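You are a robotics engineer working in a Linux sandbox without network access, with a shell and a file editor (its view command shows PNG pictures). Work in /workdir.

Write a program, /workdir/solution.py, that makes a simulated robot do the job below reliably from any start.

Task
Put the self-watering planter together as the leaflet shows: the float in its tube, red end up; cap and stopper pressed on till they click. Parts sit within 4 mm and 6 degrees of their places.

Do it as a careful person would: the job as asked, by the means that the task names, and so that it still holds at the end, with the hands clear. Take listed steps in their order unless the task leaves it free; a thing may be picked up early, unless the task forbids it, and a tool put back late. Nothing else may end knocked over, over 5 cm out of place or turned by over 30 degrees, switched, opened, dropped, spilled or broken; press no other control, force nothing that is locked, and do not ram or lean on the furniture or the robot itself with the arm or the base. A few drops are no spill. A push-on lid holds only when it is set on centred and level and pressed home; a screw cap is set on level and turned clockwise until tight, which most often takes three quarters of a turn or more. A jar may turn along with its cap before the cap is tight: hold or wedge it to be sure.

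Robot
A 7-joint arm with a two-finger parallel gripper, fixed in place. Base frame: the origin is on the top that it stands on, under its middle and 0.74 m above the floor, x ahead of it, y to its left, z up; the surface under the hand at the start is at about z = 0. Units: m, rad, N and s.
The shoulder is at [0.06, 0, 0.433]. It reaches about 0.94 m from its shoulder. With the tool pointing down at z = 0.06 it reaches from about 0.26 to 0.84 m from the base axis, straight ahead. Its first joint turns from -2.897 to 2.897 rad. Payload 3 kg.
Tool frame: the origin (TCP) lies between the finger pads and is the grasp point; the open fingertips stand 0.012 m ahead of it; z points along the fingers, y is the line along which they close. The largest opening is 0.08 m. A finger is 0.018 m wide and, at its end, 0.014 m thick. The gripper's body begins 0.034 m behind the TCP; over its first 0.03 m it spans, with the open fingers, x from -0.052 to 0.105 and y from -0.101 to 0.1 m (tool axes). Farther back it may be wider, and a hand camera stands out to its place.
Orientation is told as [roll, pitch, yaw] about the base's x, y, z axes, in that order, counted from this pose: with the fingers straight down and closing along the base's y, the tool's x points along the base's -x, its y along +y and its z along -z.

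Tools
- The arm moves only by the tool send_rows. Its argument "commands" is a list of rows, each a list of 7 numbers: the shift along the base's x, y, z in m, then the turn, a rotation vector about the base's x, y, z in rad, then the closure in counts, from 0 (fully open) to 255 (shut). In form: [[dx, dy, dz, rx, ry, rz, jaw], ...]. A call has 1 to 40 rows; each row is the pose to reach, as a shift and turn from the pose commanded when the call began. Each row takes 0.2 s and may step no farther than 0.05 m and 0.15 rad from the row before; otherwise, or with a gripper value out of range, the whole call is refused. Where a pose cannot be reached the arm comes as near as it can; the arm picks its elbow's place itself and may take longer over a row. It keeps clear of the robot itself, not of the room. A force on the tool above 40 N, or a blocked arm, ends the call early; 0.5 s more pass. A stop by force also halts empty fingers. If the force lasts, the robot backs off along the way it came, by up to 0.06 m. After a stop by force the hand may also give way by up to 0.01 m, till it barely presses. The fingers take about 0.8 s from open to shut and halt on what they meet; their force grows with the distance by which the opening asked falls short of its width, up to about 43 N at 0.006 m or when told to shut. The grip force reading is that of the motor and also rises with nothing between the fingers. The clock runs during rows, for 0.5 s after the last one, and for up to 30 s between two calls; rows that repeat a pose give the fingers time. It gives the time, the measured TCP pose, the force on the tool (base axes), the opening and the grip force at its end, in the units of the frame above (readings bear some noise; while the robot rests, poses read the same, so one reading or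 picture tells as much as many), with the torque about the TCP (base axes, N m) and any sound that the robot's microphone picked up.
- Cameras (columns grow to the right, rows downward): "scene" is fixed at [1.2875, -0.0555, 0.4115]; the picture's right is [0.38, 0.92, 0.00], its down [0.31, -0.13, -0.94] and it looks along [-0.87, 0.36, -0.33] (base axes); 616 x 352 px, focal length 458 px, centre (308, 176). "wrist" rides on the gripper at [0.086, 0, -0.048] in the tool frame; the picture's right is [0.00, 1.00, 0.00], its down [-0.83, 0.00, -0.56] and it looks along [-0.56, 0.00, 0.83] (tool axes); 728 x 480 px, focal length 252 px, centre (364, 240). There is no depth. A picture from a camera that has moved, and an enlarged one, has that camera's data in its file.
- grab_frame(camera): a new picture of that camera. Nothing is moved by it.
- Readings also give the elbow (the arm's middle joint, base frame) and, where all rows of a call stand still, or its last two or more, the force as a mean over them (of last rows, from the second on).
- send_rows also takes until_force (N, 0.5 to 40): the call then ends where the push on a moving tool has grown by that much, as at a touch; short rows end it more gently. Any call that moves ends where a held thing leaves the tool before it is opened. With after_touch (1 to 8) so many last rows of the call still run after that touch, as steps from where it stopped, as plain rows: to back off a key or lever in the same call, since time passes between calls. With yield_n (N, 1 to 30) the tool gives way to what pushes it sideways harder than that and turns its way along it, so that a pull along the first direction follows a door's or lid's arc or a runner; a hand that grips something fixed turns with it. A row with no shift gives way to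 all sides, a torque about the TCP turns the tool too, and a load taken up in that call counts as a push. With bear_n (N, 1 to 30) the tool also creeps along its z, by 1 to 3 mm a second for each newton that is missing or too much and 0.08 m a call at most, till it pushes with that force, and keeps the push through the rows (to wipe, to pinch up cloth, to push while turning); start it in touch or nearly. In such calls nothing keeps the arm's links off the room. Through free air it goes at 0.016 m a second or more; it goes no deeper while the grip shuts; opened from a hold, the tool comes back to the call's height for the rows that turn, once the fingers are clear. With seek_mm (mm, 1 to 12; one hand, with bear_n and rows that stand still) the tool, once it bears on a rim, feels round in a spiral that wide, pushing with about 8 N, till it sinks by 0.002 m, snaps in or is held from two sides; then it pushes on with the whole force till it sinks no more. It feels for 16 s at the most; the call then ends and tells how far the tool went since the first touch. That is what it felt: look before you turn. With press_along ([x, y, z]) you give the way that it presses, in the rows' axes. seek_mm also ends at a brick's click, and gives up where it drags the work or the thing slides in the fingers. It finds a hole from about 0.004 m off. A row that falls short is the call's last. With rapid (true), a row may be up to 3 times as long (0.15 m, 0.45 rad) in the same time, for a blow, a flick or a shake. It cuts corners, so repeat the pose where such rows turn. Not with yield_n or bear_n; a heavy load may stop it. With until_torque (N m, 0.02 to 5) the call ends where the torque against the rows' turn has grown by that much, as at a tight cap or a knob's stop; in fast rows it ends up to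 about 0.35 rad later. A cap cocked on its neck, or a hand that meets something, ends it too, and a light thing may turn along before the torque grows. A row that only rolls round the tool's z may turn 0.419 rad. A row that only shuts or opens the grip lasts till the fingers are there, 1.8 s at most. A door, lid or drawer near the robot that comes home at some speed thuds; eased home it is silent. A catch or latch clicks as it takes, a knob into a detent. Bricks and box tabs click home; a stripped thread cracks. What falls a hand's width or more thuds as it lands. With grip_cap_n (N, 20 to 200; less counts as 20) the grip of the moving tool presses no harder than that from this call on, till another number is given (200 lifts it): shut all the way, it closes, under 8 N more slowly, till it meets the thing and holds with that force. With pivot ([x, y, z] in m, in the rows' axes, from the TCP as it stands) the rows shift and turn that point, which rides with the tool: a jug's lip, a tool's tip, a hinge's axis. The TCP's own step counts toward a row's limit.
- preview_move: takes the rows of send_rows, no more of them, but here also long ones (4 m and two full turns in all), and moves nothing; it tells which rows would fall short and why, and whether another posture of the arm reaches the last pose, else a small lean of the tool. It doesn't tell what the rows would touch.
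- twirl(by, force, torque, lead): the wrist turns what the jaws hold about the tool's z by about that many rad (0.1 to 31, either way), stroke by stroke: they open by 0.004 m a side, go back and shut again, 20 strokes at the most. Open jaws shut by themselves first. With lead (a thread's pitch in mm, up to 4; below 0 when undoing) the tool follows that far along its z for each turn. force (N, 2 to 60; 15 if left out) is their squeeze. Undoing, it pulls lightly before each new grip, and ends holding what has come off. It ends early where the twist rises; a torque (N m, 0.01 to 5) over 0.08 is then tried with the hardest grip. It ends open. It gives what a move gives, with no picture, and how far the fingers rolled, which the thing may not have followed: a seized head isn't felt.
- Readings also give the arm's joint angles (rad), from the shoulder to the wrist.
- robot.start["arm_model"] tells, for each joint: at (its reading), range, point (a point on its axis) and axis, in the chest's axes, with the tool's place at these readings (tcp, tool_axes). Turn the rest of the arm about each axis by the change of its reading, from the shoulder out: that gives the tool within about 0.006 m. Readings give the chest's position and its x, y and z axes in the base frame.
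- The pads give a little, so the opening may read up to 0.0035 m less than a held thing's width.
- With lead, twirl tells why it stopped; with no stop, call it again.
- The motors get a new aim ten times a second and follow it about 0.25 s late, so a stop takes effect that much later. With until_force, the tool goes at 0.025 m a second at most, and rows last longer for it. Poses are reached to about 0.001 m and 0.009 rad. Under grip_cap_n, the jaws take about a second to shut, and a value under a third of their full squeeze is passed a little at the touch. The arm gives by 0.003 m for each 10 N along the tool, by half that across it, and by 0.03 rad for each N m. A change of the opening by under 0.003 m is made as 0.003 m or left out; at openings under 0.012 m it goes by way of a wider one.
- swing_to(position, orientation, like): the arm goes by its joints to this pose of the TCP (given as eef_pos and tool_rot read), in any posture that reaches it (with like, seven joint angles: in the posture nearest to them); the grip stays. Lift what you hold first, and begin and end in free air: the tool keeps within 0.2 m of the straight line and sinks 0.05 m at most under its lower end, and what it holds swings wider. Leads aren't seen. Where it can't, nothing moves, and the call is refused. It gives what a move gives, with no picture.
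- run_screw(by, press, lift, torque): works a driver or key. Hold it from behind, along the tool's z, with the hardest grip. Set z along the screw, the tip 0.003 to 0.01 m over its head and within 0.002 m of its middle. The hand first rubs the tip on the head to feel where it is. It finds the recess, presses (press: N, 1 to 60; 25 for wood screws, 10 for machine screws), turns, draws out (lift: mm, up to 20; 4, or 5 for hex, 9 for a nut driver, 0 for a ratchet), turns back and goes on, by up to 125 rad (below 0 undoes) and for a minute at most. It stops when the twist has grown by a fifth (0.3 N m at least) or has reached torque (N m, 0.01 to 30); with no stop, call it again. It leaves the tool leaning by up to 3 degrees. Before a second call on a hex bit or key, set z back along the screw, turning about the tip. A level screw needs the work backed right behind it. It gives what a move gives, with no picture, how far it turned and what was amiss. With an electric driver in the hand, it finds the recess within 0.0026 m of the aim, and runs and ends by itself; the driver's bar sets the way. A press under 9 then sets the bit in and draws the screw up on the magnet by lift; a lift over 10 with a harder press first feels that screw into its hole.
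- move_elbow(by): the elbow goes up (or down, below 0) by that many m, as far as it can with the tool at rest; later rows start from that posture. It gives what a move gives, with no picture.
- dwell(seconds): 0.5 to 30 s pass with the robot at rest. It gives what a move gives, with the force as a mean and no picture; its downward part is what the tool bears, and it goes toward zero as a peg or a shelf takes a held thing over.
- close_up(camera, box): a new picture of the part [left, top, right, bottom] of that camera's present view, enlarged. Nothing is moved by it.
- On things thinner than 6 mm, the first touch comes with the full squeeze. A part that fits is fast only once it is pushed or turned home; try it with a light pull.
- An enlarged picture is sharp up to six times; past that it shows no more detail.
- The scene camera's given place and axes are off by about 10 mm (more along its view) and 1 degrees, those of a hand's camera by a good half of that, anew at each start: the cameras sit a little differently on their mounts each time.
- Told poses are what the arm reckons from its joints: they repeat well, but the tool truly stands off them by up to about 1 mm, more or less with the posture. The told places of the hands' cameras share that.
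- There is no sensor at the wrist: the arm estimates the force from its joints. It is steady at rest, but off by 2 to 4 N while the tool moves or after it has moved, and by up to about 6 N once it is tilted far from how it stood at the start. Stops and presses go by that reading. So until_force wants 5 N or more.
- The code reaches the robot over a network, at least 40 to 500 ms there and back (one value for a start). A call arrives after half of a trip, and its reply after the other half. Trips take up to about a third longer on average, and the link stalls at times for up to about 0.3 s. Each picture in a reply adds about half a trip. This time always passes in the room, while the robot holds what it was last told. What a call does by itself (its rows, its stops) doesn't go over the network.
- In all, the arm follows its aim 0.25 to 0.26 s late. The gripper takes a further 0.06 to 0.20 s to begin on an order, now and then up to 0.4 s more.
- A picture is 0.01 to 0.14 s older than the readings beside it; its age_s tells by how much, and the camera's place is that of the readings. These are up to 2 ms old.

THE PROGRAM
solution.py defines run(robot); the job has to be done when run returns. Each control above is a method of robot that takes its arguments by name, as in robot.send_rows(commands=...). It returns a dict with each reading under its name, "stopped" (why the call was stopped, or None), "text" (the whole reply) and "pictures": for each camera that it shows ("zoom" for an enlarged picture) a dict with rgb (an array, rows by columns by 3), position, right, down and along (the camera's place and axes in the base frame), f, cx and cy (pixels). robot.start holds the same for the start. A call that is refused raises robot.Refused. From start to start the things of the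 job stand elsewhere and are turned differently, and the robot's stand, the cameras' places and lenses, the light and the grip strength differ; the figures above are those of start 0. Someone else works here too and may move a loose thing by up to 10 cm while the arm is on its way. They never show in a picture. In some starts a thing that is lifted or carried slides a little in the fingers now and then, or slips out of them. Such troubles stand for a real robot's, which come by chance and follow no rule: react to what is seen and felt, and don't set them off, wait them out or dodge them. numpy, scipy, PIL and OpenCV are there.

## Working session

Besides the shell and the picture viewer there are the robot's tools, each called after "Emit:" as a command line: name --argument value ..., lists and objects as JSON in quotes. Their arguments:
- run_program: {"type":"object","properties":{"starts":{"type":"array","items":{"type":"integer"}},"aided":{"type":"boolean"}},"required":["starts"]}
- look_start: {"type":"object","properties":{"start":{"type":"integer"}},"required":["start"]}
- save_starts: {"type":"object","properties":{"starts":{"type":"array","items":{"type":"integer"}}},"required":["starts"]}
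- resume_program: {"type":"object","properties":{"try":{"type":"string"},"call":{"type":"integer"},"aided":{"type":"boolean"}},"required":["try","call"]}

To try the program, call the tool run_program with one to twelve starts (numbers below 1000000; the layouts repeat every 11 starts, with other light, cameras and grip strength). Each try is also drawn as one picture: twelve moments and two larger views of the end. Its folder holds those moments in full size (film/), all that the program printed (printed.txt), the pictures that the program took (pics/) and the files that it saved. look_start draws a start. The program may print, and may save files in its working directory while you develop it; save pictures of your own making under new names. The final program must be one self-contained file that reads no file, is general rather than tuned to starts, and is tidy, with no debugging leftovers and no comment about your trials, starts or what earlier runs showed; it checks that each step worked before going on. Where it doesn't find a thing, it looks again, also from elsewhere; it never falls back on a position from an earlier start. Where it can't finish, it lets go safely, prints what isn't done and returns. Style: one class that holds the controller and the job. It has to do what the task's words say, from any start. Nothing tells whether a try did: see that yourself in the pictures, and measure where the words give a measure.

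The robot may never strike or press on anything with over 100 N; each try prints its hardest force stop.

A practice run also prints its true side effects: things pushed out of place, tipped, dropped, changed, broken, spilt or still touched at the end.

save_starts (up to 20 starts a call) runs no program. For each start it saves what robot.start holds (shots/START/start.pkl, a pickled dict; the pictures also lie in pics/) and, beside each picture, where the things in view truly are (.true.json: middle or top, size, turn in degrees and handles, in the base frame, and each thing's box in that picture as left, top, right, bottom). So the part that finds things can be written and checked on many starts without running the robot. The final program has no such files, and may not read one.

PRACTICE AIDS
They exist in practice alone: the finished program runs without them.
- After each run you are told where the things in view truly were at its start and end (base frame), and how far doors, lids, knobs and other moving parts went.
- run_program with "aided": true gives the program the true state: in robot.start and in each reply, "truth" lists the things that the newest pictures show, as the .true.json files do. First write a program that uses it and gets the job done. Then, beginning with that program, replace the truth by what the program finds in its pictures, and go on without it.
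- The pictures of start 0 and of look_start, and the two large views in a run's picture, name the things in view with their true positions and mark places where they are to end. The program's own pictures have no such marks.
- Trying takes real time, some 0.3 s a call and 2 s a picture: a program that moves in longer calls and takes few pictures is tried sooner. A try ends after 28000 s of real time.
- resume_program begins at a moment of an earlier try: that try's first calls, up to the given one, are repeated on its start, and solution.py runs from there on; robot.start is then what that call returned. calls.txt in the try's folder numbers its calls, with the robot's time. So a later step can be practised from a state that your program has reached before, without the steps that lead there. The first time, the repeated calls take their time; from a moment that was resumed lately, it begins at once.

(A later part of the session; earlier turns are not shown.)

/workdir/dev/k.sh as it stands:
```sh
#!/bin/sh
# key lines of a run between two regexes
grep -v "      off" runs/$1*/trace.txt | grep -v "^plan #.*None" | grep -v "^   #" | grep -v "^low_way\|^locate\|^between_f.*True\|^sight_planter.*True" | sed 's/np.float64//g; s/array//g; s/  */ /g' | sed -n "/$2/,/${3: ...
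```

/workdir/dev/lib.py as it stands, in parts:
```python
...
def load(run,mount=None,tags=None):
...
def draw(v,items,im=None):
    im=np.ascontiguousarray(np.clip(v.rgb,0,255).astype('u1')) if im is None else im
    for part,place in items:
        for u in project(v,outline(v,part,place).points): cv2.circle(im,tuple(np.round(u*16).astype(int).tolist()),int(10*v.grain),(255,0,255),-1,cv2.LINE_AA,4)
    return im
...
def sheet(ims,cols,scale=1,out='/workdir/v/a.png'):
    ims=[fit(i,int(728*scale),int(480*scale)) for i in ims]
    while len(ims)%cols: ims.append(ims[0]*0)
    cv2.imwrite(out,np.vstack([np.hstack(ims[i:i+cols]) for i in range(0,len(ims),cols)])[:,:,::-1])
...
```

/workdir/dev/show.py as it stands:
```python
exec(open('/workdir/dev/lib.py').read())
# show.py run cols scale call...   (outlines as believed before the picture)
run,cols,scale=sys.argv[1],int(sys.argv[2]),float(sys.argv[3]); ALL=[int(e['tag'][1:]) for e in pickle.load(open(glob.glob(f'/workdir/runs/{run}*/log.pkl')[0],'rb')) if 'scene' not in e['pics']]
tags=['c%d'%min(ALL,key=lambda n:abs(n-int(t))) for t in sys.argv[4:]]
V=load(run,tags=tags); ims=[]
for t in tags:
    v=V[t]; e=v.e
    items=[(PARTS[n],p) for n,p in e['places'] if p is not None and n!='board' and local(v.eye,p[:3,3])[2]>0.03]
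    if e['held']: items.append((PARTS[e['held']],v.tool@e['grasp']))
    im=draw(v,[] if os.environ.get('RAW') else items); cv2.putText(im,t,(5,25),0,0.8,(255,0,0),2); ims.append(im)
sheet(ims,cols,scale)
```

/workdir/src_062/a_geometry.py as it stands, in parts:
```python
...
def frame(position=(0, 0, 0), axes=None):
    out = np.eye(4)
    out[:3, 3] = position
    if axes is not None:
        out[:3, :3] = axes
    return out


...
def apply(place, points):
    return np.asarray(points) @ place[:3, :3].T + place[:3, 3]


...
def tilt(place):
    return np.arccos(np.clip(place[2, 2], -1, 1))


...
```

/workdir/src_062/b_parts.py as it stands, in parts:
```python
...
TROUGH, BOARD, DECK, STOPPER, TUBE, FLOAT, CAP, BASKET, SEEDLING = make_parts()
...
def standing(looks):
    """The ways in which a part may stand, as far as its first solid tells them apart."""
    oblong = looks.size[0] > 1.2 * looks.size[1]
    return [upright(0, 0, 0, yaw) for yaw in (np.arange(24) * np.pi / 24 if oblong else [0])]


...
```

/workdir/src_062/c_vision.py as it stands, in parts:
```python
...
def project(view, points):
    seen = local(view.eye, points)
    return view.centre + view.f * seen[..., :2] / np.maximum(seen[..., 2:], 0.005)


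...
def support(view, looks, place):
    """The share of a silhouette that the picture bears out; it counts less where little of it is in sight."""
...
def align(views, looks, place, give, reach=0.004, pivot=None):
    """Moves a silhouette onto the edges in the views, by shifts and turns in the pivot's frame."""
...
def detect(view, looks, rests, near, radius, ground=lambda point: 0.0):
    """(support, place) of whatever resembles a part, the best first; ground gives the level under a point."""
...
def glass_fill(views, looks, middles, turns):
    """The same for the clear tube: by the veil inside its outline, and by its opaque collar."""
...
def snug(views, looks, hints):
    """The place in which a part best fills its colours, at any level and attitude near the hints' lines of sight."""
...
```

```bash
cd /workdir && for r in 063_start236 063_start237 063_start238 063_start240 063_start241 047_start222 047_start223; do echo == $r; grep -v "      off" runs/$r/trace.txt | grep -B6 -m1 "^lower.*stopper" | grep "^   #\|^lower" | sed 's/ q \[[^]]*\]//; s/send_ //; s/gap [0-9.]* //' | cut -c1-150; done
```

```text
== 063_start236
   #64 t158 [0.408 0.3   0.112] [ 0.99 -0.51 -0.  ] G27 F [-0.4, -0.5, 0.2] 15   
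   #65 t161 [0.409 0.299 0.1  ] [ 0.99 -0.51 -0.  ] G26 F [0.8, -0.8, 1.7] 6  row 8: touch 
   #66 t163 [0.409 0.299 0.1  ] [ 0.99 -0.51 -0.  ] G27 F [-0.4, -1.5, 3.1] 12  row 6: touch 
   #67 t166 [0.409 0.299 0.1  ] [ 0.99 -0.51 -0.  ] G27 F [-2.1, -1.3, 7.9] 20  row 9: touch 
   #68 t166 [0.408 0.299 0.101] [ 0.99 -0.51 -0.  ] G27 F [-0.8, -0.7, 0.6]    
   #69 t170 [0.408 0.298 0.098] [ 0.99 -0.51 -0.  ] G27 F [-0.7, -0.8, 2.2] 30 snap row 16: touch 
lower #69 0.0s (True, 'stopper', array([ 0.1, -0.6, -1.1]), 0, array([ 0.99, -0.51,  0.  ]))
== 063_start237
   #69 t155 [0.303 0.3   0.111] [ 2.16 -0.12  0.  ] G28 F [-0.8, 0.5, -1.1] 15   
   #70 t157 [0.303 0.302 0.098] [ 2.16 -0.12  0.  ] G28 F [1.5, 1.8, -0.1] 6  row 9: touch 
   #71 t158 [0.304 0.302 0.097] [ 2.16 -0.12  0.  ] G28 F [-0.3, -1.1, 4.9] 12  row 5: touch 
   #72 t160 [0.304 0.301 0.098] [ 2.16 -0.12 -0.  ] G28 F [0.3, -0.7, -0.3] 20  row 6: touch 
   #73 t164 [0.304 0.301 0.096] [ 2.16 -0.12 -0.01] G28 F [-0.3, 0.0, -1.9] 30 snap row 12: touch 
lower #73 0.0s (True, 'stopper', array([ 0.9, -0. , -1.6]), 0, array([ 2.16, -0.12,  0.  ]))
== 063_start238
   #62 t143 [0.303 0.265 0.112] [ 2.26 -0.12 -0.  ] G40 F [-2.1, -1.5, 1.8] 15   
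   #63 t145 [0.304 0.265 0.098] [ 2.26 -0.13 -0.  ] G40 F [-0.9, 0.1, 0.5] 6  row 9: touch 
   #64 t147 [0.304 0.266 0.097] [ 2.26 -0.13 -0.  ] G40 F [-1.1, -0.1, 2.6] 12  row 4: touch 
   #65 t149 [0.304 0.265 0.096] [ 2.26 -0.13 -0.  ] G40 F [-1.0, -0.3, 0.8] 20 snap row 5: the force on the tool passed its limit at 40 N (the reading
lower #65 0.0s (True, 'stopper', array([ 0.3,  0.4, -2.5]), 0, array([ 2.26, -0.12,  0.  ]))
== 063_start240
   #88 t173 [0.409 0.262 0.112] [ 1.06 -0.44 -0.  ] G42 F [1.2, 2.1, 2.2] 15   
   #89 t176 [0.409 0.263 0.099] [ 1.07 -0.45 -0.  ] G42 F [0.0, 2.1, 7.5] 6   
   #90 t178 [0.409 0.263 0.099] [ 1.06 -0.45 -0.  ] G42 F [-1.3, 0.3, 4.3] 12  row 6: touch 
   #91 t180 [0.408 0.262 0.098] [ 1.07 -0.45 -0.  ] G42 F [1.7, 2.6, 1.2] 20 snap row 9: touch 
lower #91 0.0s (True, 'stopper', array([-0.5, -0.3, -1.8]), 0, array([ 1.06, -0.45,  0.  ]))
== 063_start241
   #61 t132 [0.428 0.264 0.109] [ 1.24 -0.42  0.  ] G34 F [-0.8, 1.1, 0.9] 15   
   #62 t135 [0.428 0.263 0.098] [ 1.23 -0.42  0.  ] G34 F [-2.6, 0.4, 0.0] 6  row 9: touch 
   #63 t137 [0.428 0.263 0.098] [ 1.23 -0.42  0.  ] G34 F [-2.5, -0.4, 0.1] 12  row 6: touch 
   #64 t139 [0.429 0.263 0.098] [ 1.23 -0.42  0.  ] G34 F [-2.1, 0.3, 2.0] 20  row 8: touch 
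   #65 t142 [0.429 0.263 0.097] [ 1.24 -0.42  0.  ] G34 F [-1.3, 0.3, 4.4] 30 snap row 12: touch 
lower #65 0.0s (True, 'stopper', array([ 0.8, -0.9, -0.2]), 0, array([ 1.24, -0.42,  0.  ]))
== 047_start222
   #61 t136 [0.422 0.296 0.113] [ 1.52 -0.44  0.  ] F [2.0, -1.6, -2.0] 15   
   #62 t138 [0.423 0.297 0.099] [ 1.52 -0.44  0.  ] F [1.0, 0.9, 0.6] 6  row 9: touch 
   #63 t140 [0.424 0.296 0.099] [ 1.52 -0.44  0.  ] F [1.4, 0.9, 0.6] 12  row 6: touch 
   #64 t143 [0.423 0.296 0.098] [ 1.52 -0.44  0.  ] F [1.2, -0.8, -1.1] 20 snap row 9: touch 
lower #64 0.0s (True, 'stopper', array([ 0.7,  0.4, -1.7]), 0, array([ 1.52, -0.44,  0.  ]))
== 047_start223
   #56 t116 [0.429 0.291 0.112] [ 0.97 -0.42  0.01] F [0.9, 1.2, 1.5] 15   
   #57 t118 [0.428 0.292 0.098] [ 0.97 -0.42 -0.  ] F [0.0, 1.5, 2.0] 6  row 9: touch 
   #58 t120 [0.428 0.292 0.098] [ 0.98 -0.42 -0.01] F [1.3, 0.2, -0.8] 12  row 7: touch 
   #59 t123 [0.428 0.292 0.097] [ 0.97 -0.42  0.  ] F [0.7, -1.4, -1.7] 20 snap row 10: touch 
lower #59 0.0s (True, 'stopper', array([-1.3,  0.8, -1.7]), 0, array([ 0.98, -0.42,  0.  ]))
```

```bash
cd /workdir && python3 dev/show.py 063_start239 3 0.6 84 94 107 2>&1 | tail -3
```

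```text
(no output)
```

```bash
cd /workdir && W=150 dev/k.sh 063_start237 "STEP.*tube" "STEP.*float"; echo; W=150 N=70 dev/k.sh 063_start238 "STEP.*float" "STEP.*cap"
```

```text
STEP #76 tube
plan #77 0.9s ('tube', (([0.542, 0.229, 0.1 , 2.096, 0. , 0. ]), (0.04), ([0., 0., 1.]), (0.87)))
refresh #80 0.2s (True, 'tube@[0.542 0.23 0.061] err[-1.9 1.3 -0. ] tilt0.0/0')
pick #85 8.2s (True, 'tube', '')
DROP tube 3
insert #88 1.1s (False, 'tube')
find_planter #91 0.5s (True, 'trough@[0.305 0.298 0.035] err[ 0.3 -2.1 0. ] dyaw0.2 tilt0.0/0')
find #248 103.4s (True, 'tube@[-0.148 0.549 0.015] err[-632.3 298.2 -36.8] tilt85.9/0')
pick #248 220.0s (False, 'tube', '')
refresh #253 0.1s (False, 'tube@[-0.148 0.549 0.015] err[-632.3 298.2 -36.8] tilt85.9/0')
find #277 37.5s (True, 'tube@[-0.113 0.542 0.015] err[-597.3 290.9 -36.8] tilt85.9/0')
pick #277 54.4s (False, 'tube', '')
plan_shove #277 16.7s None
pick #277 16.7s (False, 'tube', '')
pick #277 40.2s (False, 'tube', '')
plan_shove #277 15.4s None
pick #277 15.4s (False, 'tube', '')
STEP #277 float

STEP #110 float
plan #111 7.9s ('float', (([ 0.604, 0.235, 0.094, 0.262, -0.12 , 0. ]), (0.03), ([0., 0., 1.]), (3.6)))
refresh #114 0.2s (True, 'float@[0.605 0.235 0.053] err[-0.4 0. 0. ] tilt0.0/0')
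pick #119 14.4s (True, 'float', '')
DROP float 4
insert #122 1.3s (False, 'float')
find_planter #125 0.5s (True, 'trough@[0.305 0.264 0.035] err[-0.1 -1.4 -0.1] dyaw0.5 tilt0.0/0')
find #135 5.9s (True, 'float@[0.455 0.232 0.007] err[-1.2 -0.2 -0.1] tilt90.5/91')
pick #135 9.8s (False, 'float', '')
refresh #138 0.2s (True, 'float@[0.455 0.232 0.007] err[-1.5 -0.3 -0.1] tilt90.5/91')
pick #138 4.0s (False, 'float', '')
plan_shove #138 47.5s None
pick #138 47.5s (False, 'float', '')
pick #138 3.6s (False, 'float', '')
plan_shove #138 49.5s None
pick #138 49.5s (False, 'float', '')
STEP #138 cap
```

```bash
cd /workdir && grep -v "      off" runs/063_start237/trace.txt | sed -n '/DROP tube/,/^find #248/p' | grep "^locate\|^   #\(8[5-9]\|9[0-9]\|10[0-9]\) " | sed 's/ q \[[^]]*\]//; s/send_ //; s/gap [0-9.]* //' | cut -c1-130 | head -50; python3 - <<'EOF'
import pickle
L=pickle.load(open('/workdir/runs/063_start237/log.pkl','rb'))
print([(e['tag'],[ (t['centre'],t['yaw'],t['tilt']) for t in e['truth'] if t['name']=='gauge tube']) for e in L if 88<int(e['tag'][1:])<115])
EOF
cat dev/show.py
```

```text
   #87 t192 [0.475 0.255 0.181] [2.06 0.   0.  ] G19 F [0.6, 0.1, -1.0]    
   #88 t194 [0.475 0.255 0.181] [2.06 0.   0.  ] G0 F [0.5, 0.1, -1.0]    
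   #90 t197 [0.272 0.355 0.243] [ 2.09  0.4  -0.  ] G0 F [1.0, 0.2, -1.7]    
   #92 t198 [0.272 0.355 0.243] [2.09 0.4  0.  ] G0 F [1.0, 0.2, -1.7]    
   #94 t201 [0.443 0.31  0.222] [2.1 0.4 0. ] G0 F [1.1, -0.6, -0.4]    
   #97 t208 [0.477 0.246 0.208] [2.35 0.   0.  ] G0 F [-0.1, 0.2, -0.5]    
   #100 t214 [0.48  0.246 0.207] [ 0.27 -0.    0.  ] G0 F [-0.4, -1.0, -1.2]    
locate 3 3 0.31 [0.479 0.247 0.052] 0
   #103 t218 [0.535 0.11  0.222] [0.26 0.4  0.  ] G0 F [0.6, 0.8, 0.4]    
   #106 t225 [0.489 0.265 0.171] [ 0.26  0.   -0.  ] G0 F [1.1, 0.3, -0.3]    
   #109 t231 [0.486 0.265 0.171] [ 2.36  0.   -0.  ] G0 F [1.1, -0.2, -1.4]    
locate 3 3 0.33 [0.487 0.264 0.015] 86
locate 3 1 0.34 [0.459 0.269 0.015] 86
locate 3 2 0.22 [0.474 0.312 0.015] 86
locate 3 3 0.42 [0.482 0.249 0.061] 8
locate 3 1 0.36 [0.538 0.233 0.061] 0
locate 3 1 0.25 [0.475 0.325 0.015] 86
locate 3 5 0.29 [0.473 0.264 0.052] 0
locate 3 2 0.26 [0.575 0.182 0.015] 86
locate 3 3 0.3 [0.74  0.503 0.015] 86
locate 3 2 0.12 [ 0.134 -0.11   0.015] 86
locate 3 2 0.31 [0.022 0.513 0.015] 86
locate 3 3 0.25 [ 0.528 -0.114  0.015] 86
locate 3 2 0.23 [ 0.499 -0.145  0.015] 86
locate 3 4 0.17 [ 0.862 -0.111  0.015] 86
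locate 1 5 0.7 [-0.148  0.549  0.015] 86
[('c91', [([0.484, 0.251, 0.052], -1.0, 0)]), ('c95', [([0.484, 0.251, 0.052], -1.0, 0)]), ('c98', [([0.484, 0.251, 0.052], -1.0, 0)]), ('c101', [([0.484, 0.251, 0.052], -1.0, 0)]), ('c104', [([0.484, 0.251, 0.052], -1.0, 0)]), ('c107', [([0.484, 0.251, 0.052], -1.0, 0)]), ('c110', [([0.484, 0.251, 0.052], -1.0, 0)]), ('c113', [([0.484, 0.251, 0.052], -1.0, 0)])]
exec(open('/workdir/dev/lib.py').read())
# show.py run cols scale call...   (outlines as believed before the picture)
run,cols,scale=sys.argv[1],int(sys.argv[2]),float(sys.argv[3]); ALL=[int(e['tag'][1:]) for e in pickle.load(open(glob.glob(f'/workdir/runs/{run}*/log.pkl')[0],'rb')) if 'scene' not in e['pics']]
tags=['c%d'%min(ALL,key=lambda n:abs(n-int(t))) for t in sys.argv[4:]]
V=load(run,tags=tags); ims=[]
for t in tags:
    v=V[t]; e=v.e
    items=[(PARTS[n],p) for n,p in e['places'] if p is not None and n!='board' and local(v.eye,p[:3,3])[2]>0.03]
    if e['held']: items.append((PARTS[e['held']],v.tool@e['grasp']))
    im=draw(v,[] if os.environ.get('RAW') else items); cv2.putText(im,t,(5,25),0,0.8,(255,0,0),2); ims.append(im)
sheet(ims,cols,scale)
```

```bash
cd /workdir && RAW=1 python3 dev/show.py 063_start237 2 0.8 95 98 101 107; cat src/c_vision.py | sed -n 1,470p
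```

```text
# ---------------------------------------------------------------- vision

# How much a pixel looks like a colour, from its log(red/green), log(blue/green) and brightness.
COLOURS = {
    'teal': lambda r, b, v: ramp(r, -0.04, -0.2) * ramp(b, 0.33, 0.22) * ramp(b, -0.3, -0.18),
    'clay': lambda r, b, v: (ramp(r - np.interp(-b, (0, 0.2, 0.5, 1.1), (0.035, 0.16, 0.27, 0.36)), -0.02, 0.025)
                             * ramp(r - np.interp(v, (90, 190), (0.25, 0.05)), -0.03, 0.03) * ramp(r, 0.85, 0.7)),
    'wood': lambda r, b, v: ramp(r - b, 0.08, 0.2) * ramp(r, 0.3, 0.24) * ramp(r, -0.04, 0.02),
    'blue': lambda r, b, v: ramp(r, -0.2, -0.45) * ramp(b, 0.15, 0.3),
    'green': lambda r, b, v: ramp(r, -0.04, -0.16) * ramp(b, -0.1, -0.24),
    'red': lambda r, b, v: ramp(r, 0.5, 0.9),
    'pink': lambda r, b, v: ramp(r + b, 0.08, 0.25),
    'black': lambda r, b, v: ramp(v, 85, 45) * ramp(abs(r - b), 0.45, 0.2) * ramp(abs(r), 0.3, 0.15),
    'rubber': lambda r, b, v: ramp(v, 110, 70),
    'soil': lambda r, b, v: ramp(r + 0.35 * b, 0.09, 0.17) * ramp(r + b, -0.32, -0.16) * ramp(v, 115, 75),
    'neutral': lambda r, b, v: ramp(abs(r + 0.01), 0.06, 0.025) * ramp(abs(b - 0.025), 0.07, 0.035) * ramp(v, 60, 85),
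    'smoke': lambda r, b, v: ramp(b - r, -0.2, 0.0) * ramp(b - r, 0.35, 0.22) * ramp(v, 45, 70),
}
HAZE = np.array([119, 132, 137])


def colour_cast(rgb):
    """The gains that make the nearly grey pixels of a picture grey."""
    pixels = rgb[::4, ::4].reshape(-1, 3) + 1.0
    grey = pixels[(np.ptp(pixels, axis=1) < 0.22 * pixels.max(1)) & (pixels.min(1) > 70)]
    return 1 / np.median(grey / grey.mean(1, keepdims=True), axis=0)


def make_view(picture, gains, mount):
    """A picture with its camera; told is the camera's given frame, eye the corrected one."""
    axes = np.stack([picture['right'], picture['down'], picture['along']], 1)
    told = frame(picture['position'], Rotation.from_matrix(axes).as_matrix())
    exposure = np.clip(165 / np.percentile(picture['rgb'][::4, ::4].mean(-1), 85), 1, 2)
    height, width = picture['rgb'].shape[:2]
    return SimpleNamespace(rgb=(picture['rgb'] * gains * exposure).astype(np.float32), told=told, eye=told @ mount,
                           f=picture['f'], centre=np.array([picture['cx'], picture['cy']]) - 0.5, maps={},
                           grain=np.sqrt(max(1.0, picture['f'] / 252)), depth=np.full((height // 4, width // 4), 9.0))


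def screened(view, bodies):
    """The view, knowing what the bodies (frame, boxes) hide from it."""
    rows, columns = view.depth.shape
    directions = rays(view, np.stack(np.meshgrid(np.arange(columns), np.arange(rows)), -1) * 4 + 1.5)
    depth = np.full(view.depth.shape, 9.0)
    for place, boxes in bodies:
        start, along = local(place, view.eye[:3, 3]), directions @ place[:3, :3] + 1e-9
        for middle, half in boxes:
            a, b = (middle - half - start) / along, (middle + half - start) / along
            enter, leave = np.minimum(a, b).max(-1), np.maximum(a, b).min(-1)
            depth = np.minimum(depth, np.where((enter < leave) & (enter > 0), enter, 9.0))
    return SimpleNamespace(**{**vars(view), 'depth': np.minimum(view.depth, cv2.erode(depth, np.ones((3, 3))))})


def rays(view, pixels):
    slope = (pixels - view.centre) / view.f
    return np.concatenate([slope, np.ones_like(slope[..., :1])], -1) @ view.eye[:3, :3].T


def project(view, points):
    seen = local(view.eye, points)
    return view.centre + view.f * seen[..., :2] / np.maximum(seen[..., 2:], 0.005)


def in_sight(view, points):
    pixels, depth = project(view, points), local(view.eye, points)[..., 2]
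    limit = np.array(view.rgb.shape[1::-1])
    cell = (np.clip(pixels, 0, limit - 1) // 4).astype(int)
    inside = ((pixels > 5) & (pixels < limit - 6)).all(-1)
    return inside & (depth > 0.02) & (depth < view.depth[cell[..., 1], cell[..., 0]])


def sample(image, pixels):
    flat = pixels.reshape(-1, 2).astype(np.float32)
    padded = np.resize(flat, (len(flat) // 1024 + 1, 1024, 2))
    values = cv2.remap(image, padded, None, cv2.INTER_LINEAR, borderMode=cv2.BORDER_REPLICATE)
    return values.reshape(-1, *image.shape[2:])[:len(flat)].reshape(*pixels.shape[:-1], *image.shape[2:])


def likeness(view, colour):
    if not view.maps:
        smooth = view.maps['smooth'] = cv2.GaussianBlur(view.rgb, (0, 0), 0.6 * view.grain)
        log = np.log(smooth + 6)
        view.maps['tones'] = log[..., 0] - log[..., 1], log[..., 2] - log[..., 1], smooth.mean(-1)
    if colour not in view.maps:
        view.maps[colour] = COLOURS[colour](*view.maps['tones']).astype(np.float32)
    return view.maps[colour]


def veiled(inside, outside):
    """How much colours look like their neighbours seen through the clear tube."""
    seen, expected = (step - 0.7 * step.mean(-1, keepdims=True) for step in (inside - outside, 0.55 * (HAZE - outside)))
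    return np.maximum(2 * (seen * expected).sum(-1) / (norm(seen) ** 2 + norm(expected) ** 2 + 10), 0)


def blinded(view, colours, things):
    """The view, blind to these colours where they belong to the things, given as (looks, place)."""
    for looks, place in things:
        for solid, colour in looks.solids:
            if colour in colours:
                hull = cv2.convexHull(project(view, apply(place, solid)).round().astype(np.int32))
                cv2.polylines(cv2.fillConvexPoly(likeness(view, colour), hull, 0), [hull], True, 0, 3)
    return view


def polygon_sides(polygon):
    """Length and outward normal of each side."""
    sides = np.roll(polygon, -1, 0) - polygon
    lengths = norm(sides) + 1e-9
    normals = sides[:, ::-1] * [1, -1] / lengths[:, None]
    return lengths, normals * np.sign(((polygon - polygon.mean(0)) * normals).sum())


def within(polygon, pixels):
    return ((pixels[:, None] - polygon) * polygon_sides(polygon)[1]).sum(-1).max(1) < 0.5


def outline(view, looks, place, count=140):
    """A silhouette as far as it is in sight: its points, their outward normals in the picture and their colours."""
    loops = []
    for solid, colour in looks.solids:
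        points = apply(place, solid)
        hull = cv2.convexHull(project(view, points).astype(np.float32), returnPoints=False)[:, 0]
        loops.append((points[hull], colour, None))
    covers = [project(view, loop[0]) for loop in loops]
    for rims in looks.holes:
        for rim, other in (rims, rims[::-1]):
            loops.append((apply(place, rim), looks.colour, project(view, apply(place, other))))
    spacing = sum(polygon_sides(cover)[0].sum() for cover in covers) / count
    out = []
    for index, (loop, colour, opening) in enumerate(loops):
        lengths, normals = polygon_sides(project(view, loop))
        ends = np.cumsum(lengths)
        along = np.arange(spacing / 2, ends[-1], spacing)
        side = np.searchsorted(ends, along)
        share = ((ends[side] - along) / lengths[side])[:, None]
        points, normals = loop[side] * share + np.roll(loop, -1, 0)[side] * (1 - share), normals[side]
        pixels, keep = project(view, points), np.ones(len(side), bool)
        for other, cover in enumerate(covers):
            if other != (index if opening is None else 0) and loops[other][1] not in ('clear', 'glass'):
                keep &= ~within(cover, pixels)
        if opening is not None:
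            keep, normals = keep & within(opening, pixels), -normals
        if looks.sunk and index == 0:
            keep &= ((project(view, points + 0.007 * UP) - pixels) * normals).sum(1) > 0
        out.append((points[keep], normals[keep], np.full(keep.sum(), colour)))
    points, normals, colours = (np.concatenate(column) for column in zip(*out))
    seen = in_sight(view, points)
    return SimpleNamespace(points=points[seen], normals=normals[seen], colours=colours[seen],
                           share=seen.sum() / max(len(seen), 1))


def find_edges(view, line, reach):
    """How far (pixels) the picture's edge lies from each point of an outline, up to reach (m); nan where none shows."""
    pitch = view.grain / 2
    steps = int(max(reach * view.f / np.median(local(view.eye, line.points)[:, 2]) / pitch, 3)) + 6
    offsets = np.arange(-steps, steps + 1) * pitch
    pixels = project(view, line.points)[:, None] + offsets[:, None] * line.normals[:, None]
    sideways = 3 * pitch * line.normals[:, None, ::-1] * [1, -1]
    profile = sum(sample(view.rgb, pixels + k * sideways) for k in (-1, 0, 1)) / 3
    slope = norm(profile[:, 8:-4] - profile[:, 4:-8])
    change = np.ones_like(slope)
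    for colour in set(line.colours) & COLOURS.keys():
        like = sample(likeness(view, colour), pixels[line.colours == colour])
        change[line.colours == colour] = (like[:, :-12] + like[:, 2:-10] - like[:, 12:] - like[:, 10:-2]) / 2
    glass = line.colours == 'glass'
    change[glass] = veiled(profile[glass, :-12], profile[glass, 12:]) - 0.2
    offsets = offsets[6:-6]
    peak = np.zeros(slope.shape, bool)
    peak[:, 1:-1] = (slope[:, 1:-1] >= slope[:, :-2]) & (slope[:, 1:-1] > slope[:, 2:])
    merit = (peak & (change > 0.3) & (slope > 7)) * change * np.sqrt(slope) * (1 - 0.5 * abs(offsets) / offsets[-1])
    rows, best = np.arange(len(slope)), np.clip(merit.argmax(1), 1, len(offsets) - 2)
    before, at, after = (slope[rows, best + k] for k in (-1, 0, 1))
    fine = 0.5 * (before - after) / np.minimum(before - 2 * at + after, -1e-6)
    return np.where(merit.max(1) > 0, offsets[best] + pitch * fine, np.nan)


def support(view, looks, place):
    """The share of a silhouette that the picture bears out; it counts less where little of it is in sight."""
    line = outline(view, looks, place)
    own = line.colours != 'clear'
    if own.sum() < 12:
        return 0.0
    slack = max(view.grain, 0.001 * view.f / local(view.eye, place[:3, 3])[2])
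    return np.mean(abs(find_edges(view, line, 0.0012)[own]) < slack) * min(1, line.share / 0.6)


def edge_terms(view, looks, place, reach):
    """Misfits of an outline, the points they belong to, and how a shift of each point changes its misfit."""
    line = outline(view, looks, place)
    if len(line.points) < 10:
        return np.zeros(0), np.zeros((0, 3)), np.zeros((0, 3))
    misfit = find_edges(view, line, reach)
    found = np.isfinite(misfit)
    seen, normals = local(view.eye, line.points[found]), line.normals[found]
    gradient = np.c_[normals, -(normals * seen[:, :2]).sum(1) / seen[:, 2]] * view.f / seen[:, 2:]
    return misfit[found] / view.grain, line.points[found], gradient @ view.eye[:3, :3].T / view.grain


def motion_terms(points, gradient, pivot):
    gradient = gradient @ pivot[:3, :3]
    return np.c_[gradient, np.cross(local(pivot, points), gradient)]


def nudged(place, pivot, step):
    return pivot @ frame(step[:3], turn(step[3:])) @ np.linalg.inv(pivot) @ place


def robust_step(terms, misfit, give, moved, scale):
    """One reweighted least-squares step; give is how far each unknown is expected to stray from where it began."""
    terms, step = terms * give, np.zeros(len(give))
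    for _ in range(5):
        weighted = terms.T / (1 + ((misfit - terms @ step) / scale) ** 2)
        step = np.linalg.solve(weighted @ terms + np.eye(len(give)), weighted @ misfit - moved / (give + 1e-12))
    return step * give


def align(views, looks, place, give, reach=0.004, pivot=None):
    """Moves a silhouette onto the edges in the views, by shifts and turns in the pivot's frame."""
    pivot = upright(*apply(place, looks.middle)) if pivot is None else pivot
    if looks.name != 'seedling':
        return pulled(views, looks, place, give, reach, pivot)
    fits = (pulled(views, looks, place @ upright(0, 0, 0, flip), give, reach, pivot) for flip in (0, np.pi))
    return max(fits, key=lambda fit: sum(support(view, looks, fit) for view in views))


def pulled(views, looks, place, give, reach, pivot):
    give, moved = np.array(give, float), np.zeros(6)
    for share in (1, 0.7, 0.4, 0.2, 0.1):
        terms = [edge_terms(view, looks, place, reach * share) for view in views]
        misfit, points, gradient = map(np.concatenate, zip(*terms))
        if len(misfit) > 10:
            step = robust_step(motion_terms(points, gradient, pivot), misfit, give, moved,
                               max(0.4, np.median(abs(misfit))))
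            place, moved = nudged(place, pivot, step), moved + step
    return place


def contrast(view, looks, place, shifts=np.zeros((1, 3)), colours=None):
    """How much more a silhouette has its colours inside than outside, for each shift of it."""
    line = outline(view, looks, place, 60)
    margin = 0.8 * search_step(looks) * line.normals @ view.eye[:3, :2].T
    total, seen = np.zeros(len(shifts)), np.zeros(len(shifts))
    for colour in set(line.colours) & (colours or COLOURS.keys()):
        like, own = likeness(view, colour), line.colours == colour
        points = shifts[:, None] + line.points[own]
        step = sample(like, project(view, points - margin[own])) - sample(like, project(view, points + margin[own]))
        visible = in_sight(view, points)
        total, seen = total + (step * visible).sum(1), seen + visible.sum(1)
    return total / np.maximum(seen, max(12, 0.6 * (line.colours == looks.colour).sum() / max(line.share, 0.01)))


def search_step(looks):
    return np.clip(np.sort(looks.size)[1] / 10, 0.002, 0.008)


def colour_scores(view, looks, rest, grid):
    """How well a part that lies so suits the picture's colours at each point of a grid."""
    inner = (0.8 * looks.solids[0][0] + 0.2 * looks.core)[::len(looks.solids[0][0]) // 12 + 1]
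    filled = sample(likeness(view, looks.colour), project(view, grid[:, None] + apply(rest, inner))).mean(1)
    cells, scores = np.argsort(-filled)[:min((filled > 0.4).sum(), 5000)], np.zeros(len(grid))
    tiles = np.unique(grid[cells] // max(0.08, looks.size[0]), axis=0, return_inverse=True)[1].ravel()
    for tile in np.unique(tiles):
        group = cells[tiles == tile]
        middle = grid[group].mean(0)
        scores[group] = contrast(view, looks, frame(middle) @ rest, grid[group] - middle, {looks.colour})
    return scores


def glass_scores(view, looks, rest, grid):
    turns = Rotation.from_matrix([rest[:3, :3]] * len(grid))
    return glass_fill([view], looks, grid + apply(rest, looks.core), turns) - 0.2


def matches(view, looks, rests, near, radius):
    """The few places whose silhouettes suit the picture best; rests are the ways to lie at x = y = 0."""
    score, step = (glass_scores, 0.004) if looks.colour == 'glass' else (colour_scores, search_step(looks))
    line = np.arange(-radius, radius + step, step)
    grid = np.stack(np.meshgrid(near[0] + line, near[1] + line, [0.0]), -1).reshape(-1, 3)
    grid = grid[(abs(project(view, grid + rests[0][2, 3] * UP) - view.centre) < 1.3 * view.centre).all(1)]
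    scores, best = np.array([score(view, looks, rest, grid) for rest in rests if len(grid)]), []
    while len(best) < 5 and scores.max(initial=0) > 0.25:
        index, cell = np.unravel_index(scores.argmax(), scores.shape)
        best.append(frame(grid[cell]) @ rests[index])
        for row, rest in zip(scores, rests):
            row[norm(grid + apply(rest, looks.core) - apply(best[-1], looks.core)) < 6 * step] = 0
    return best


def settled(view, looks, place, level):
    """A place moved along the line of sight till its origin is at that level."""
    ray = apply(place, looks.core) - view.eye[:3, 3]
    return frame(ray * (level - place[2, 3]) / ray[2]) @ place


def coloured_share(views, colour, points):
    """How many of the points have a colour; those out of sight count little, and as undecided."""
    seen = np.concatenate([sample(likeness(view, colour), project(view, points))[in_sight(view, points)]
                           for view in views])
    return (seen.sum() + 0.6) / (len(seen) + 1)


def right_way(views, looks, place):
    """The place, turned end for end or upside down where the part's holes or its mouth tell so."""
    if looks.holes:
        turned = place @ upright(0, 0, 0, np.pi)
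        spots = (apply(option, ring(0.005, 0.0025, GAUGE_HOLE, count=8)) for option in (place, turned))
        before, after = (coloured_share(views, looks.colour, points) for points in spots)
        return turned if after < before - 0.25 else place
    if looks is CAP:
        flipped = place @ frame(2 * looks.middle, turn([0, np.pi, 0]))
        facing, averted = sorted((place, flipped), key=lambda option: local(option, views[-1].eye[:3, 3])[2])
        return facing if support(views[-1], CAP_MOUTH, facing) > 0.5 else averted
    return place


def detect(view, looks, rests, near, radius, ground=lambda point: 0.0):
    """(support, place) of whatever resembles a part, the best first; ground gives the level under a point."""
    found = []
    for place in matches(view, looks, [frame(ground(near) * UP) @ rest for rest in rests], near, radius):
        place = settled(view, looks, place, place[2, 3] + ground(place[:3, 3]) - ground(near))
        if looks.symmetry and looks.size[0] < 1.2 * looks.size[1]:
            place = max((place @ upright(0, 0, 0, spin) for spin in np.arange(12) * np.pi / 12),
                        key=lambda spun: contrast(view, looks, spun)[0])
        give = (0.01, 0.01, 0.008 * (looks.size[0] > 0.1), 0, 0, 0.2 if looks.symmetry or tilt(place) > 0.5 else 0)
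        place = align([view], looks, place, give, max(0.004, 0.04 * looks.size[0]))
        if looks.holes:
            place = align([view], looks, right_way([view], looks, place), give)
        found.append((support(view, looks, place), place))
    return sorted(found, key=lambda entry: -entry[0])


def fill(views, looks, middles, turns):
    """How well a part fills its colours in the views, for many places of its first solid's middle and many turns."""
    total, core = 0, looks.core
    for index, (solid, colour) in enumerate(looks.solids):
        if colour in COLOURS:
            skin = solid[::len(solid) // 24 | 1] - solid.mean(0)
            outward = skin / np.maximum(np.ptp(solid, axis=0), 0.01)
            outward *= search_step(looks) / norm(outward)[:, None]
            points = np.vstack([0.5 * skin, skin - 0.7 * outward, skin + 1.5 * outward]) + solid.mean(0) - core
            points = middles[:, None] + points @ turns.as_matrix().transpose(0, 2, 1)
            weights = np.repeat([0.4, 1, -0.7], len(skin)) / len(skin) * (0.4 if index else 1)
            for view in views:
                like = sample(likeness(view, colour), project(view, points))
                total += np.where(in_sight(view, points), like, 0.4) @ weights
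    return total


def glass_fill(views, looks, middles, turns):
    """The same for the clear tube: by the veil inside its outline, and by its opaque collar."""
    axes, total = turns.apply(UP), 0
    radius, length = looks.size[1:] / 2
    angles = np.r_[np.tile([1.57, -1.57], 8), -0.6, 0, 0.6, 2.54, 3.14, 3.74][:, None]
    stations = np.r_[np.repeat([-0.85, -0.65, -0.45, -0.2, 0.3, 0.48, 0.66, 0.85], 2), 1, 1, 1, -1, -1, -1][:, None]
    for view in views:
        sight = unit(middles - view.eye[:3, 3])
        side = unit(np.cross(axes, sight))
        along, front = np.cross(sight, side), np.cross(axes, side)
        outward = np.cos(angles) * along[:, None] + np.sin(angles) * side[:, None]
        radial = unit(outward - (outward * axes[:, None]).sum(-1, keepdims=True) * axes[:, None])
        rim = middles[:, None] + length * stations * axes[:, None] + radius * radial
        inside, outside = (sample(likeness(view, 'smooth'), project(view, rim + step * outward))
                           for step in (-0.003, 0.002))
        total += np.where(in_sight(view, rim), veiled(inside, outside), 0.25).mean(1)
        band = np.cos(angles[-6:-3] * 1.7) * front[:, None] + np.sin(angles[-6:-3] * 1.7) * side[:, None]
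        for level, reach, weight in ((0.004, 0.015, 0.3), (-0.004, radius, -0.1), (0.012, radius, -0.1)):
            points = (middles + level * axes)[:, None] + reach * band
            total += weight * sample(likeness(view, 'neutral'), project(view, points)).mean(1)
    return total


def snug(views, looks, hints):
    """The place in which a part best fills its colours, at any level and attitude near the hints' lines of sight."""
    rng, eye, starts = np.random.default_rng(0), views[0].eye[:3, 3], np.resize(hints, (12000, 4, 4))
    sights = starts[:, :3, :3] @ looks.core + starts[:, :3, 3] - eye
    middles = eye + sights * (rng.uniform(0.003, 0.12, (len(starts), 1)) - eye[2]) / sights[:, 2:]
    turns = Rotation.from_matrix(starts[:, :3, :3])
    for kept in np.geomspace(600, 50, 14).astype(int):
        count = len(middles)
        sizes = 10 ** rng.uniform(-1.5, 0, (2, count, 1)) * (np.arange(count) > kept)[:, None]
        middles = middles + sizes[0] * rng.normal(0, 4 * search_step(looks), (count, 3))
        turns = Rotation.from_rotvec(sizes[1] * rng.normal(0, 0.4 if looks.holes else 2, (count, 3))) * turns
        scores = (glass_fill if looks.colour == 'glass' else fill)(views, looks, middles, turns)
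        best = np.resize(np.argsort(-scores)[:kept], 2500)
        middles, turns = middles[best], turns[best]
    return frame(middles[0], turns[0].as_matrix()) @ frame(-looks.core)


def locate(views, looks, hints, ground):
    """(support, place) of a find that is fitted to several views: resting as a hint has it, or else freely.

    A place counts less where the part is upside down, or hasn't the ground right under it.
    """
    points, core = np.vstack([solid for solid, _ in looks.solids]), frame(looks.core)

    def quality(place):
        aloft = abs(apply(place, points)[:, 2].min() - ground(apply(place, looks.core)))
        doubt = 0.15 * ramp(aloft, 0.002, 0.007) + max(0, -place[2, 2]) * (0.2 if looks.middle[2] > 0.03 else 0.03)
        return np.mean([support(view, looks, place) for view in views]) - doubt

    fits = [align(views, looks, place, (0.005, 0.005, 0, 0, 0, 0.1 * (looks.symmetry or tilt(place) > 0.5)), 0.006)
            for place in hints]
    rated, free = [(quality(place), place) for place in fits], snug(views, looks, hints)
    for flip in (0,) if looks.holes else (0, np.pi):
        start = free @ core @ frame(axes=turn([0, flip, 0])) @ np.linalg.inv(core)
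        place = align(views, looks, start, (0.004, 0.004, 0.004, 0.1, 0.1, 0.1), 1.5 * search_step(looks))
        rated.append((quality(place) - 0.06, place))
    place = max(rated, key=lambda entry: entry[0])[1]
    return np.mean([support(view, looks, place) for view in views]), right_way(views, looks, place)


def pad_terms(view, reach):
    """The misfits of the open pads' tips and outer edges, and how a motion of the camera changes them."""
    bare = SimpleNamespace(**{**vars(view), 'depth': view.depth + 9})
    misfit, points, gradient = edge_terms(bare, OPEN_PADS, view.tool, reach)
    crisp = (abs(local(view.tool, points)) > PAD_CORNER - [-1, 1e-5, 1e-5]).any(1)
    return misfit[crisp], -motion_terms(points, gradient, view.eye)[crisp]


def calibrate(sightings, mount):
    """Fits the camera's mount to the open fingers and to things, and their places too; sightings: (thing, views)."""
    give = np.concatenate([[0.005] * 3, [0.01] * 3] + [
        [0.01, 0.01, 0.0001, 0, 0, 0.05 if thing.part.symmetry else 0] for thing, _ in sightings])
    moved = np.zeros(len(give))
    for reach in (0.012, 0.008, 0.005, 0.003, 0.002, 0.001, 0.001):
        terms, misfits = [], []
        for index, (thing, views) in enumerate(sightings, 1):
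            for view in views:
                view.eye = view.told @ mount
                misfit, points, gradient = edge_terms(view, thing.part, thing.place, reach)
                rows = np.zeros((len(misfit), len(give)))
                rows[:, :6] = -motion_terms(points, gradient, view.eye)
                rows[:, 6 * index:6 * index + 6] = motion_terms(points, gradient, thing.place)
                terms.append(rows)
                misfits.append(misfit)
        for misfit, rows in (pad_terms(view, reach) for view in sightings[0][1]):
            terms.append(np.pad(rows, ((0, 0), (0, len(give) - 6))))
            misfits.append(misfit)
        misfit = np.concatenate(misfits)
        step = robust_step(np.vstack(terms), misfit, give, moved, max(0.5, 1.5 * np.median(abs(misfit))))
        moved += step
        mount = mount @ frame(step[:3], turn(step[3:6]))
        for (thing, _), own in zip(sightings, step[6:].reshape(-1, 6)):
            thing.place = nudged(thing.place, thing.place, own)
    return mount


def raised_points(first, second):
    """Points of textured things that stand above the table, from two views side by side."""
    greys = [np.clip(view.rgb.mean(-1), 0, 255).astype(np.uint8) for view in (first, second)]
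    clear = [cv2.resize((view.depth > 8).astype(np.uint8), greys[0].shape[::-1]) for view in (first, second)]
    sift = cv2.SIFT_create(contrastThreshold=0.015, edgeThreshold=15)
    (spots_a, marks_a), (spots_b, marks_b) = map(sift.detectAndCompute, greys, clear)
    if min(len(spots_a), len(spots_b)) < 2 or norm(second.eye[:3, 3] - first.eye[:3, 3]) < 0.03:
        return np.zeros((0, 3))
    pairs = [a for a, b in cv2.BFMatcher().knnMatch(marks_a, marks_b, k=2) if a.distance < 0.75 * b.distance]
    ray_a = rays(first, np.reshape([spots_a[pair.queryIdx].pt for pair in pairs], (-1, 2)))
    ray_b = rays(second, np.reshape([spots_b[pair.trainIdx].pt for pair in pairs], (-1, 2)))
    base, across = second.eye[:3, 3] - first.eye[:3, 3], np.cross(ray_a, ray_b)
    depth = (np.cross(base, ray_b) * across).sum(1) / (norm(across) ** 2 + 1e-12)
    miss = abs(across @ base) / (norm(across) + 1e-12)
    points = first.eye[:3, 3] + depth[:, None] * ray_a
    points = points[(depth > 0.1) & (depth < 0.7) & (miss < 0.006 * depth) & (points[:, 2] > 0.02)]
    return points[cKDTree(points).query_ball_point(points, 0.03, return_length=True) > 3]
```

View /workdir/v/a.png

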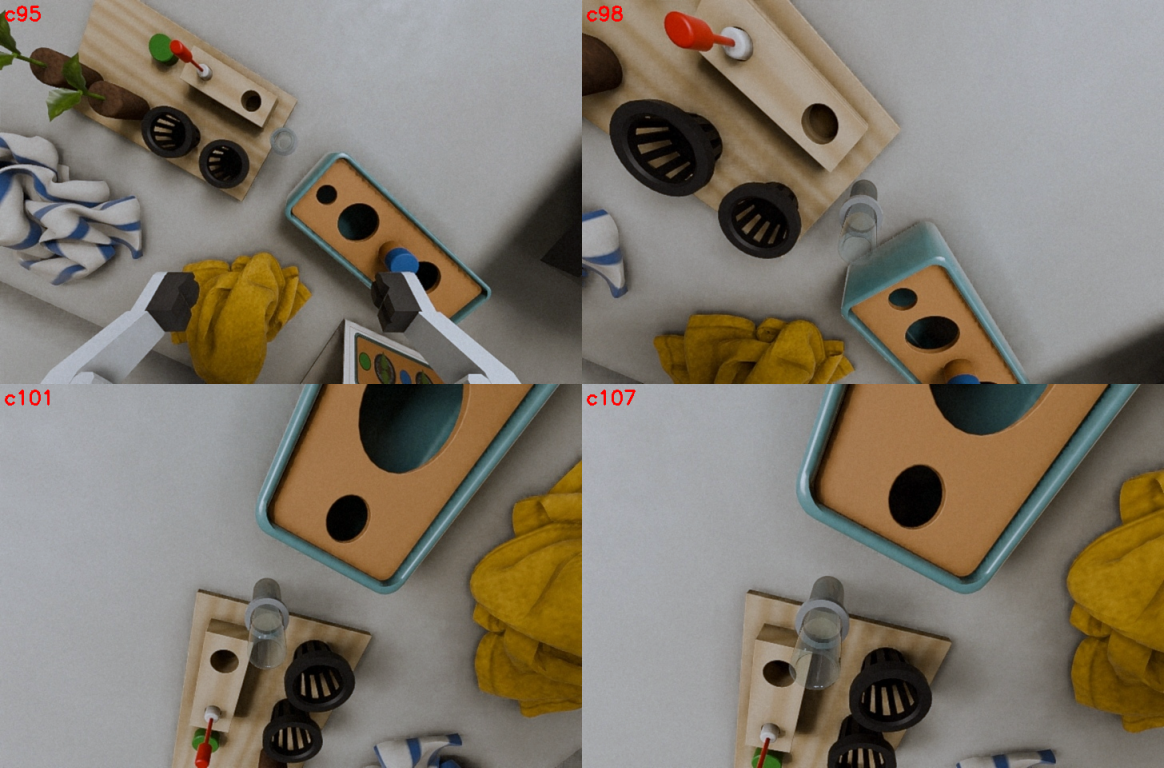

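```bash
cd /workdir/dev && cat off.py | head -30; grep -n "def load" -A22 lib.py; cat > t81.py <<'EOF'
from off import *
V=load('063_start237',tags=['c95','c98','c101','c107','c110'])
P=frame((0.484,0.251,0))
for t,v in V.items():
    f=align([v],TUBE,P,(0.003,0.003,0,0,0,0),0.003)
    print(t,round(support(v,TUBE,P),2),round(support(v,TUBE,f),2),f[:3,3], glass_fill([v],TUBE,apply(f,TUBE.core)[None],Rotation.identity(1)))
vs=[V[t] for t in('c95','c98','c101')]
f=align(vs,TUBE,P,(0.003,0.003,0,0,0,0),0.003); print(f[:3,3],[round(support(v,TUBE,f),2) for v in vs])
for v in vs: print([(round(q,2),p[:3,3]) for q,p in detect(v,TUBE,standing(TUBE),np.array([.475,.255,0]),0.2)])
s=snug(vs,TUBE,[frame((0.479,0.247,0))]); print(apply(s,TUBE.core),np.degrees(tilt(s)),glass_fill(vs,TUBE,apply(s,TUBE.core)[None],Rotation.from_matrix([s[:3,:3]])))
ims=[]
for v in vs:
    im=draw(v,[(TUBE,f)]); c=project(v,apply(f,TUBE.core)).astype(int); ims.append(cv2.resize(np.pad(im,((80,80),(80,80),(0,0)))[c[1]:c[1]+160,c[0]:c[0]+160],None,fx=3,fy=3))
sheet(ims,3,1)
EOF
python3 t81.py
```

```text
import sys; sys.path.insert(0,'/workdir/dev')
from lib import *
class Fake:
    class Refused(Exception): pass
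    def preview_move(s,**k): return {}
def state(run,n):
    S=pickle.load(open(glob.glob(f'/workdir/runs/{run}*/state_{n}.pkl')[0],'rb'))
    R=Fake(); R.start=dict(S['st']['reading'],pictures=S['pics']); A=PlanterAssembler(R); vars(A).update(S['st'])
    for t,(p,c,m) in zip(A.things,S['things']): t.place,t.carrier,t.missing=p,None if c is None else A.things[c],m
    return A
7:def load(run,mount=None,tags=None):
8-    L=pickle.load(open(glob.glob(f'/workdir/runs/{run}*/log.pkl')[0],'rb')); out={}; gains=None
9-    for e in L:
10-        p=e['pics'].get('zoom') or e['pics'].get('wrist')
11-        if p is None or 'scene' in e['pics']: continue
12-        if gains is None and 'gains' not in e: gains=colour_cast(p['rgb'])
13-        if tags and e['tag'] not in tags: continue
14-        if isinstance(p['rgb'],bytes): p['rgb']=cv2.imdecode(np.frombuffer(p['rgb'],'u1'),1)
15-        T=frame(e['pos'],Rotation.from_euler('xyz',e['rot']).as_matrix()@FINGERS_DOWN)
16-        v=screened(make_view(p,e.get('gains',gains),e['mount'] if mount is None else mount),[(T,finger_boxes(e['gap'])),(np.eye(4),[MOUNTING_PLATE,POLE])]); v.truth=e['truth']; v.tool=T; v.gap=e['gap']; v.e=e
17-        tag=e['tag']
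18-        while tag in out: tag+="'"
19-        out[tag]=v
20-    return out
21-def true_places(v,part):
22-    return [upright(t['centre'][0],t['centre'][1],t['foot_top_z'][0],np.radians(t['yaw'])) for t in v.truth if NAMES.get(t['name']) is part]
23-def draw(v,items,im=None):
24-    im=np.ascontiguousarray(np.clip(v.rgb,0,255).astype('u1')) if im is None else im
25-    for part,place in items:
26-        for u in project(v,outline(v,part,place).points): cv2.circle(im,tuple(np.round(u*16).astype(int).tolist()),int(10*v.grain),(255,0,255),-1,cv2.LINE_AA,4)
27-    return im
28-def fit(i,w=728,h=480):
29-    s=min(w/i.shape[1],h/i.shape[0]); i=cv2.resize(i,None,fx=s,fy=s,interpolation=cv2.INTER_AREA)[:h,:w]; o=np.zeros((h,w,3),'u1'); o[:i.shape[0],:i.shape[1]]=i; return o
c95 0.68 0.83 [0.483 0.251 0.   ] [0.431]
c98 0.46 0.65 [0.483 0.251 0.   ] [0.423]
c101 0.69 0.74 [0.485 0.251 0.   ] [0.6]
c107 0.72 0.74 [0.485 0.251 0.   ] [0.54]
c110 0.39 0.66 [0.482 0.251 0.   ] [0.377]
[0.483 0.251 0.   ] [np.float64(0.82), np.float64(0.67), np.float64(0.51)]
[(np.float64(0.46), array([0.48 , 0.248, 0.   ])), (np.float64(0.34), array([0.648, 0.435, 0.   ])), (np.float64(0.25), array([0.674, 0.433, 0.   ])), (np.float64(0.24), array([0.275, 0.247, 0.   ])), (np.float64(0.22), array([0.419, 0.237, 0.   ]))]
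[(np.float64(0.6), array([0.481, 0.251, 0.   ])), (np.float64(0.32), array([0.46 , 0.276, 0.   ])), (np.float64(0.25), array([0.382, 0.226, 0.   ])), (np.float64(0.25), array([0.547, 0.183, 0.   ])), (np.float64(0.21), array([0.576, 0.184, 0.   ]))]
[(np.float64(0.73), array([0.485, 0.251, 0.   ])), (np.float64(0.34), array([0.386, 0.229, 0.   ])), (np.float64(0.26), array([0.451, 0.295, 0.   ])), (np.float64(0.26), array([0.414, 0.237, 0.   ]))]
[0.484 0.247 0.068] 10.547032606446084 [1.912]
```

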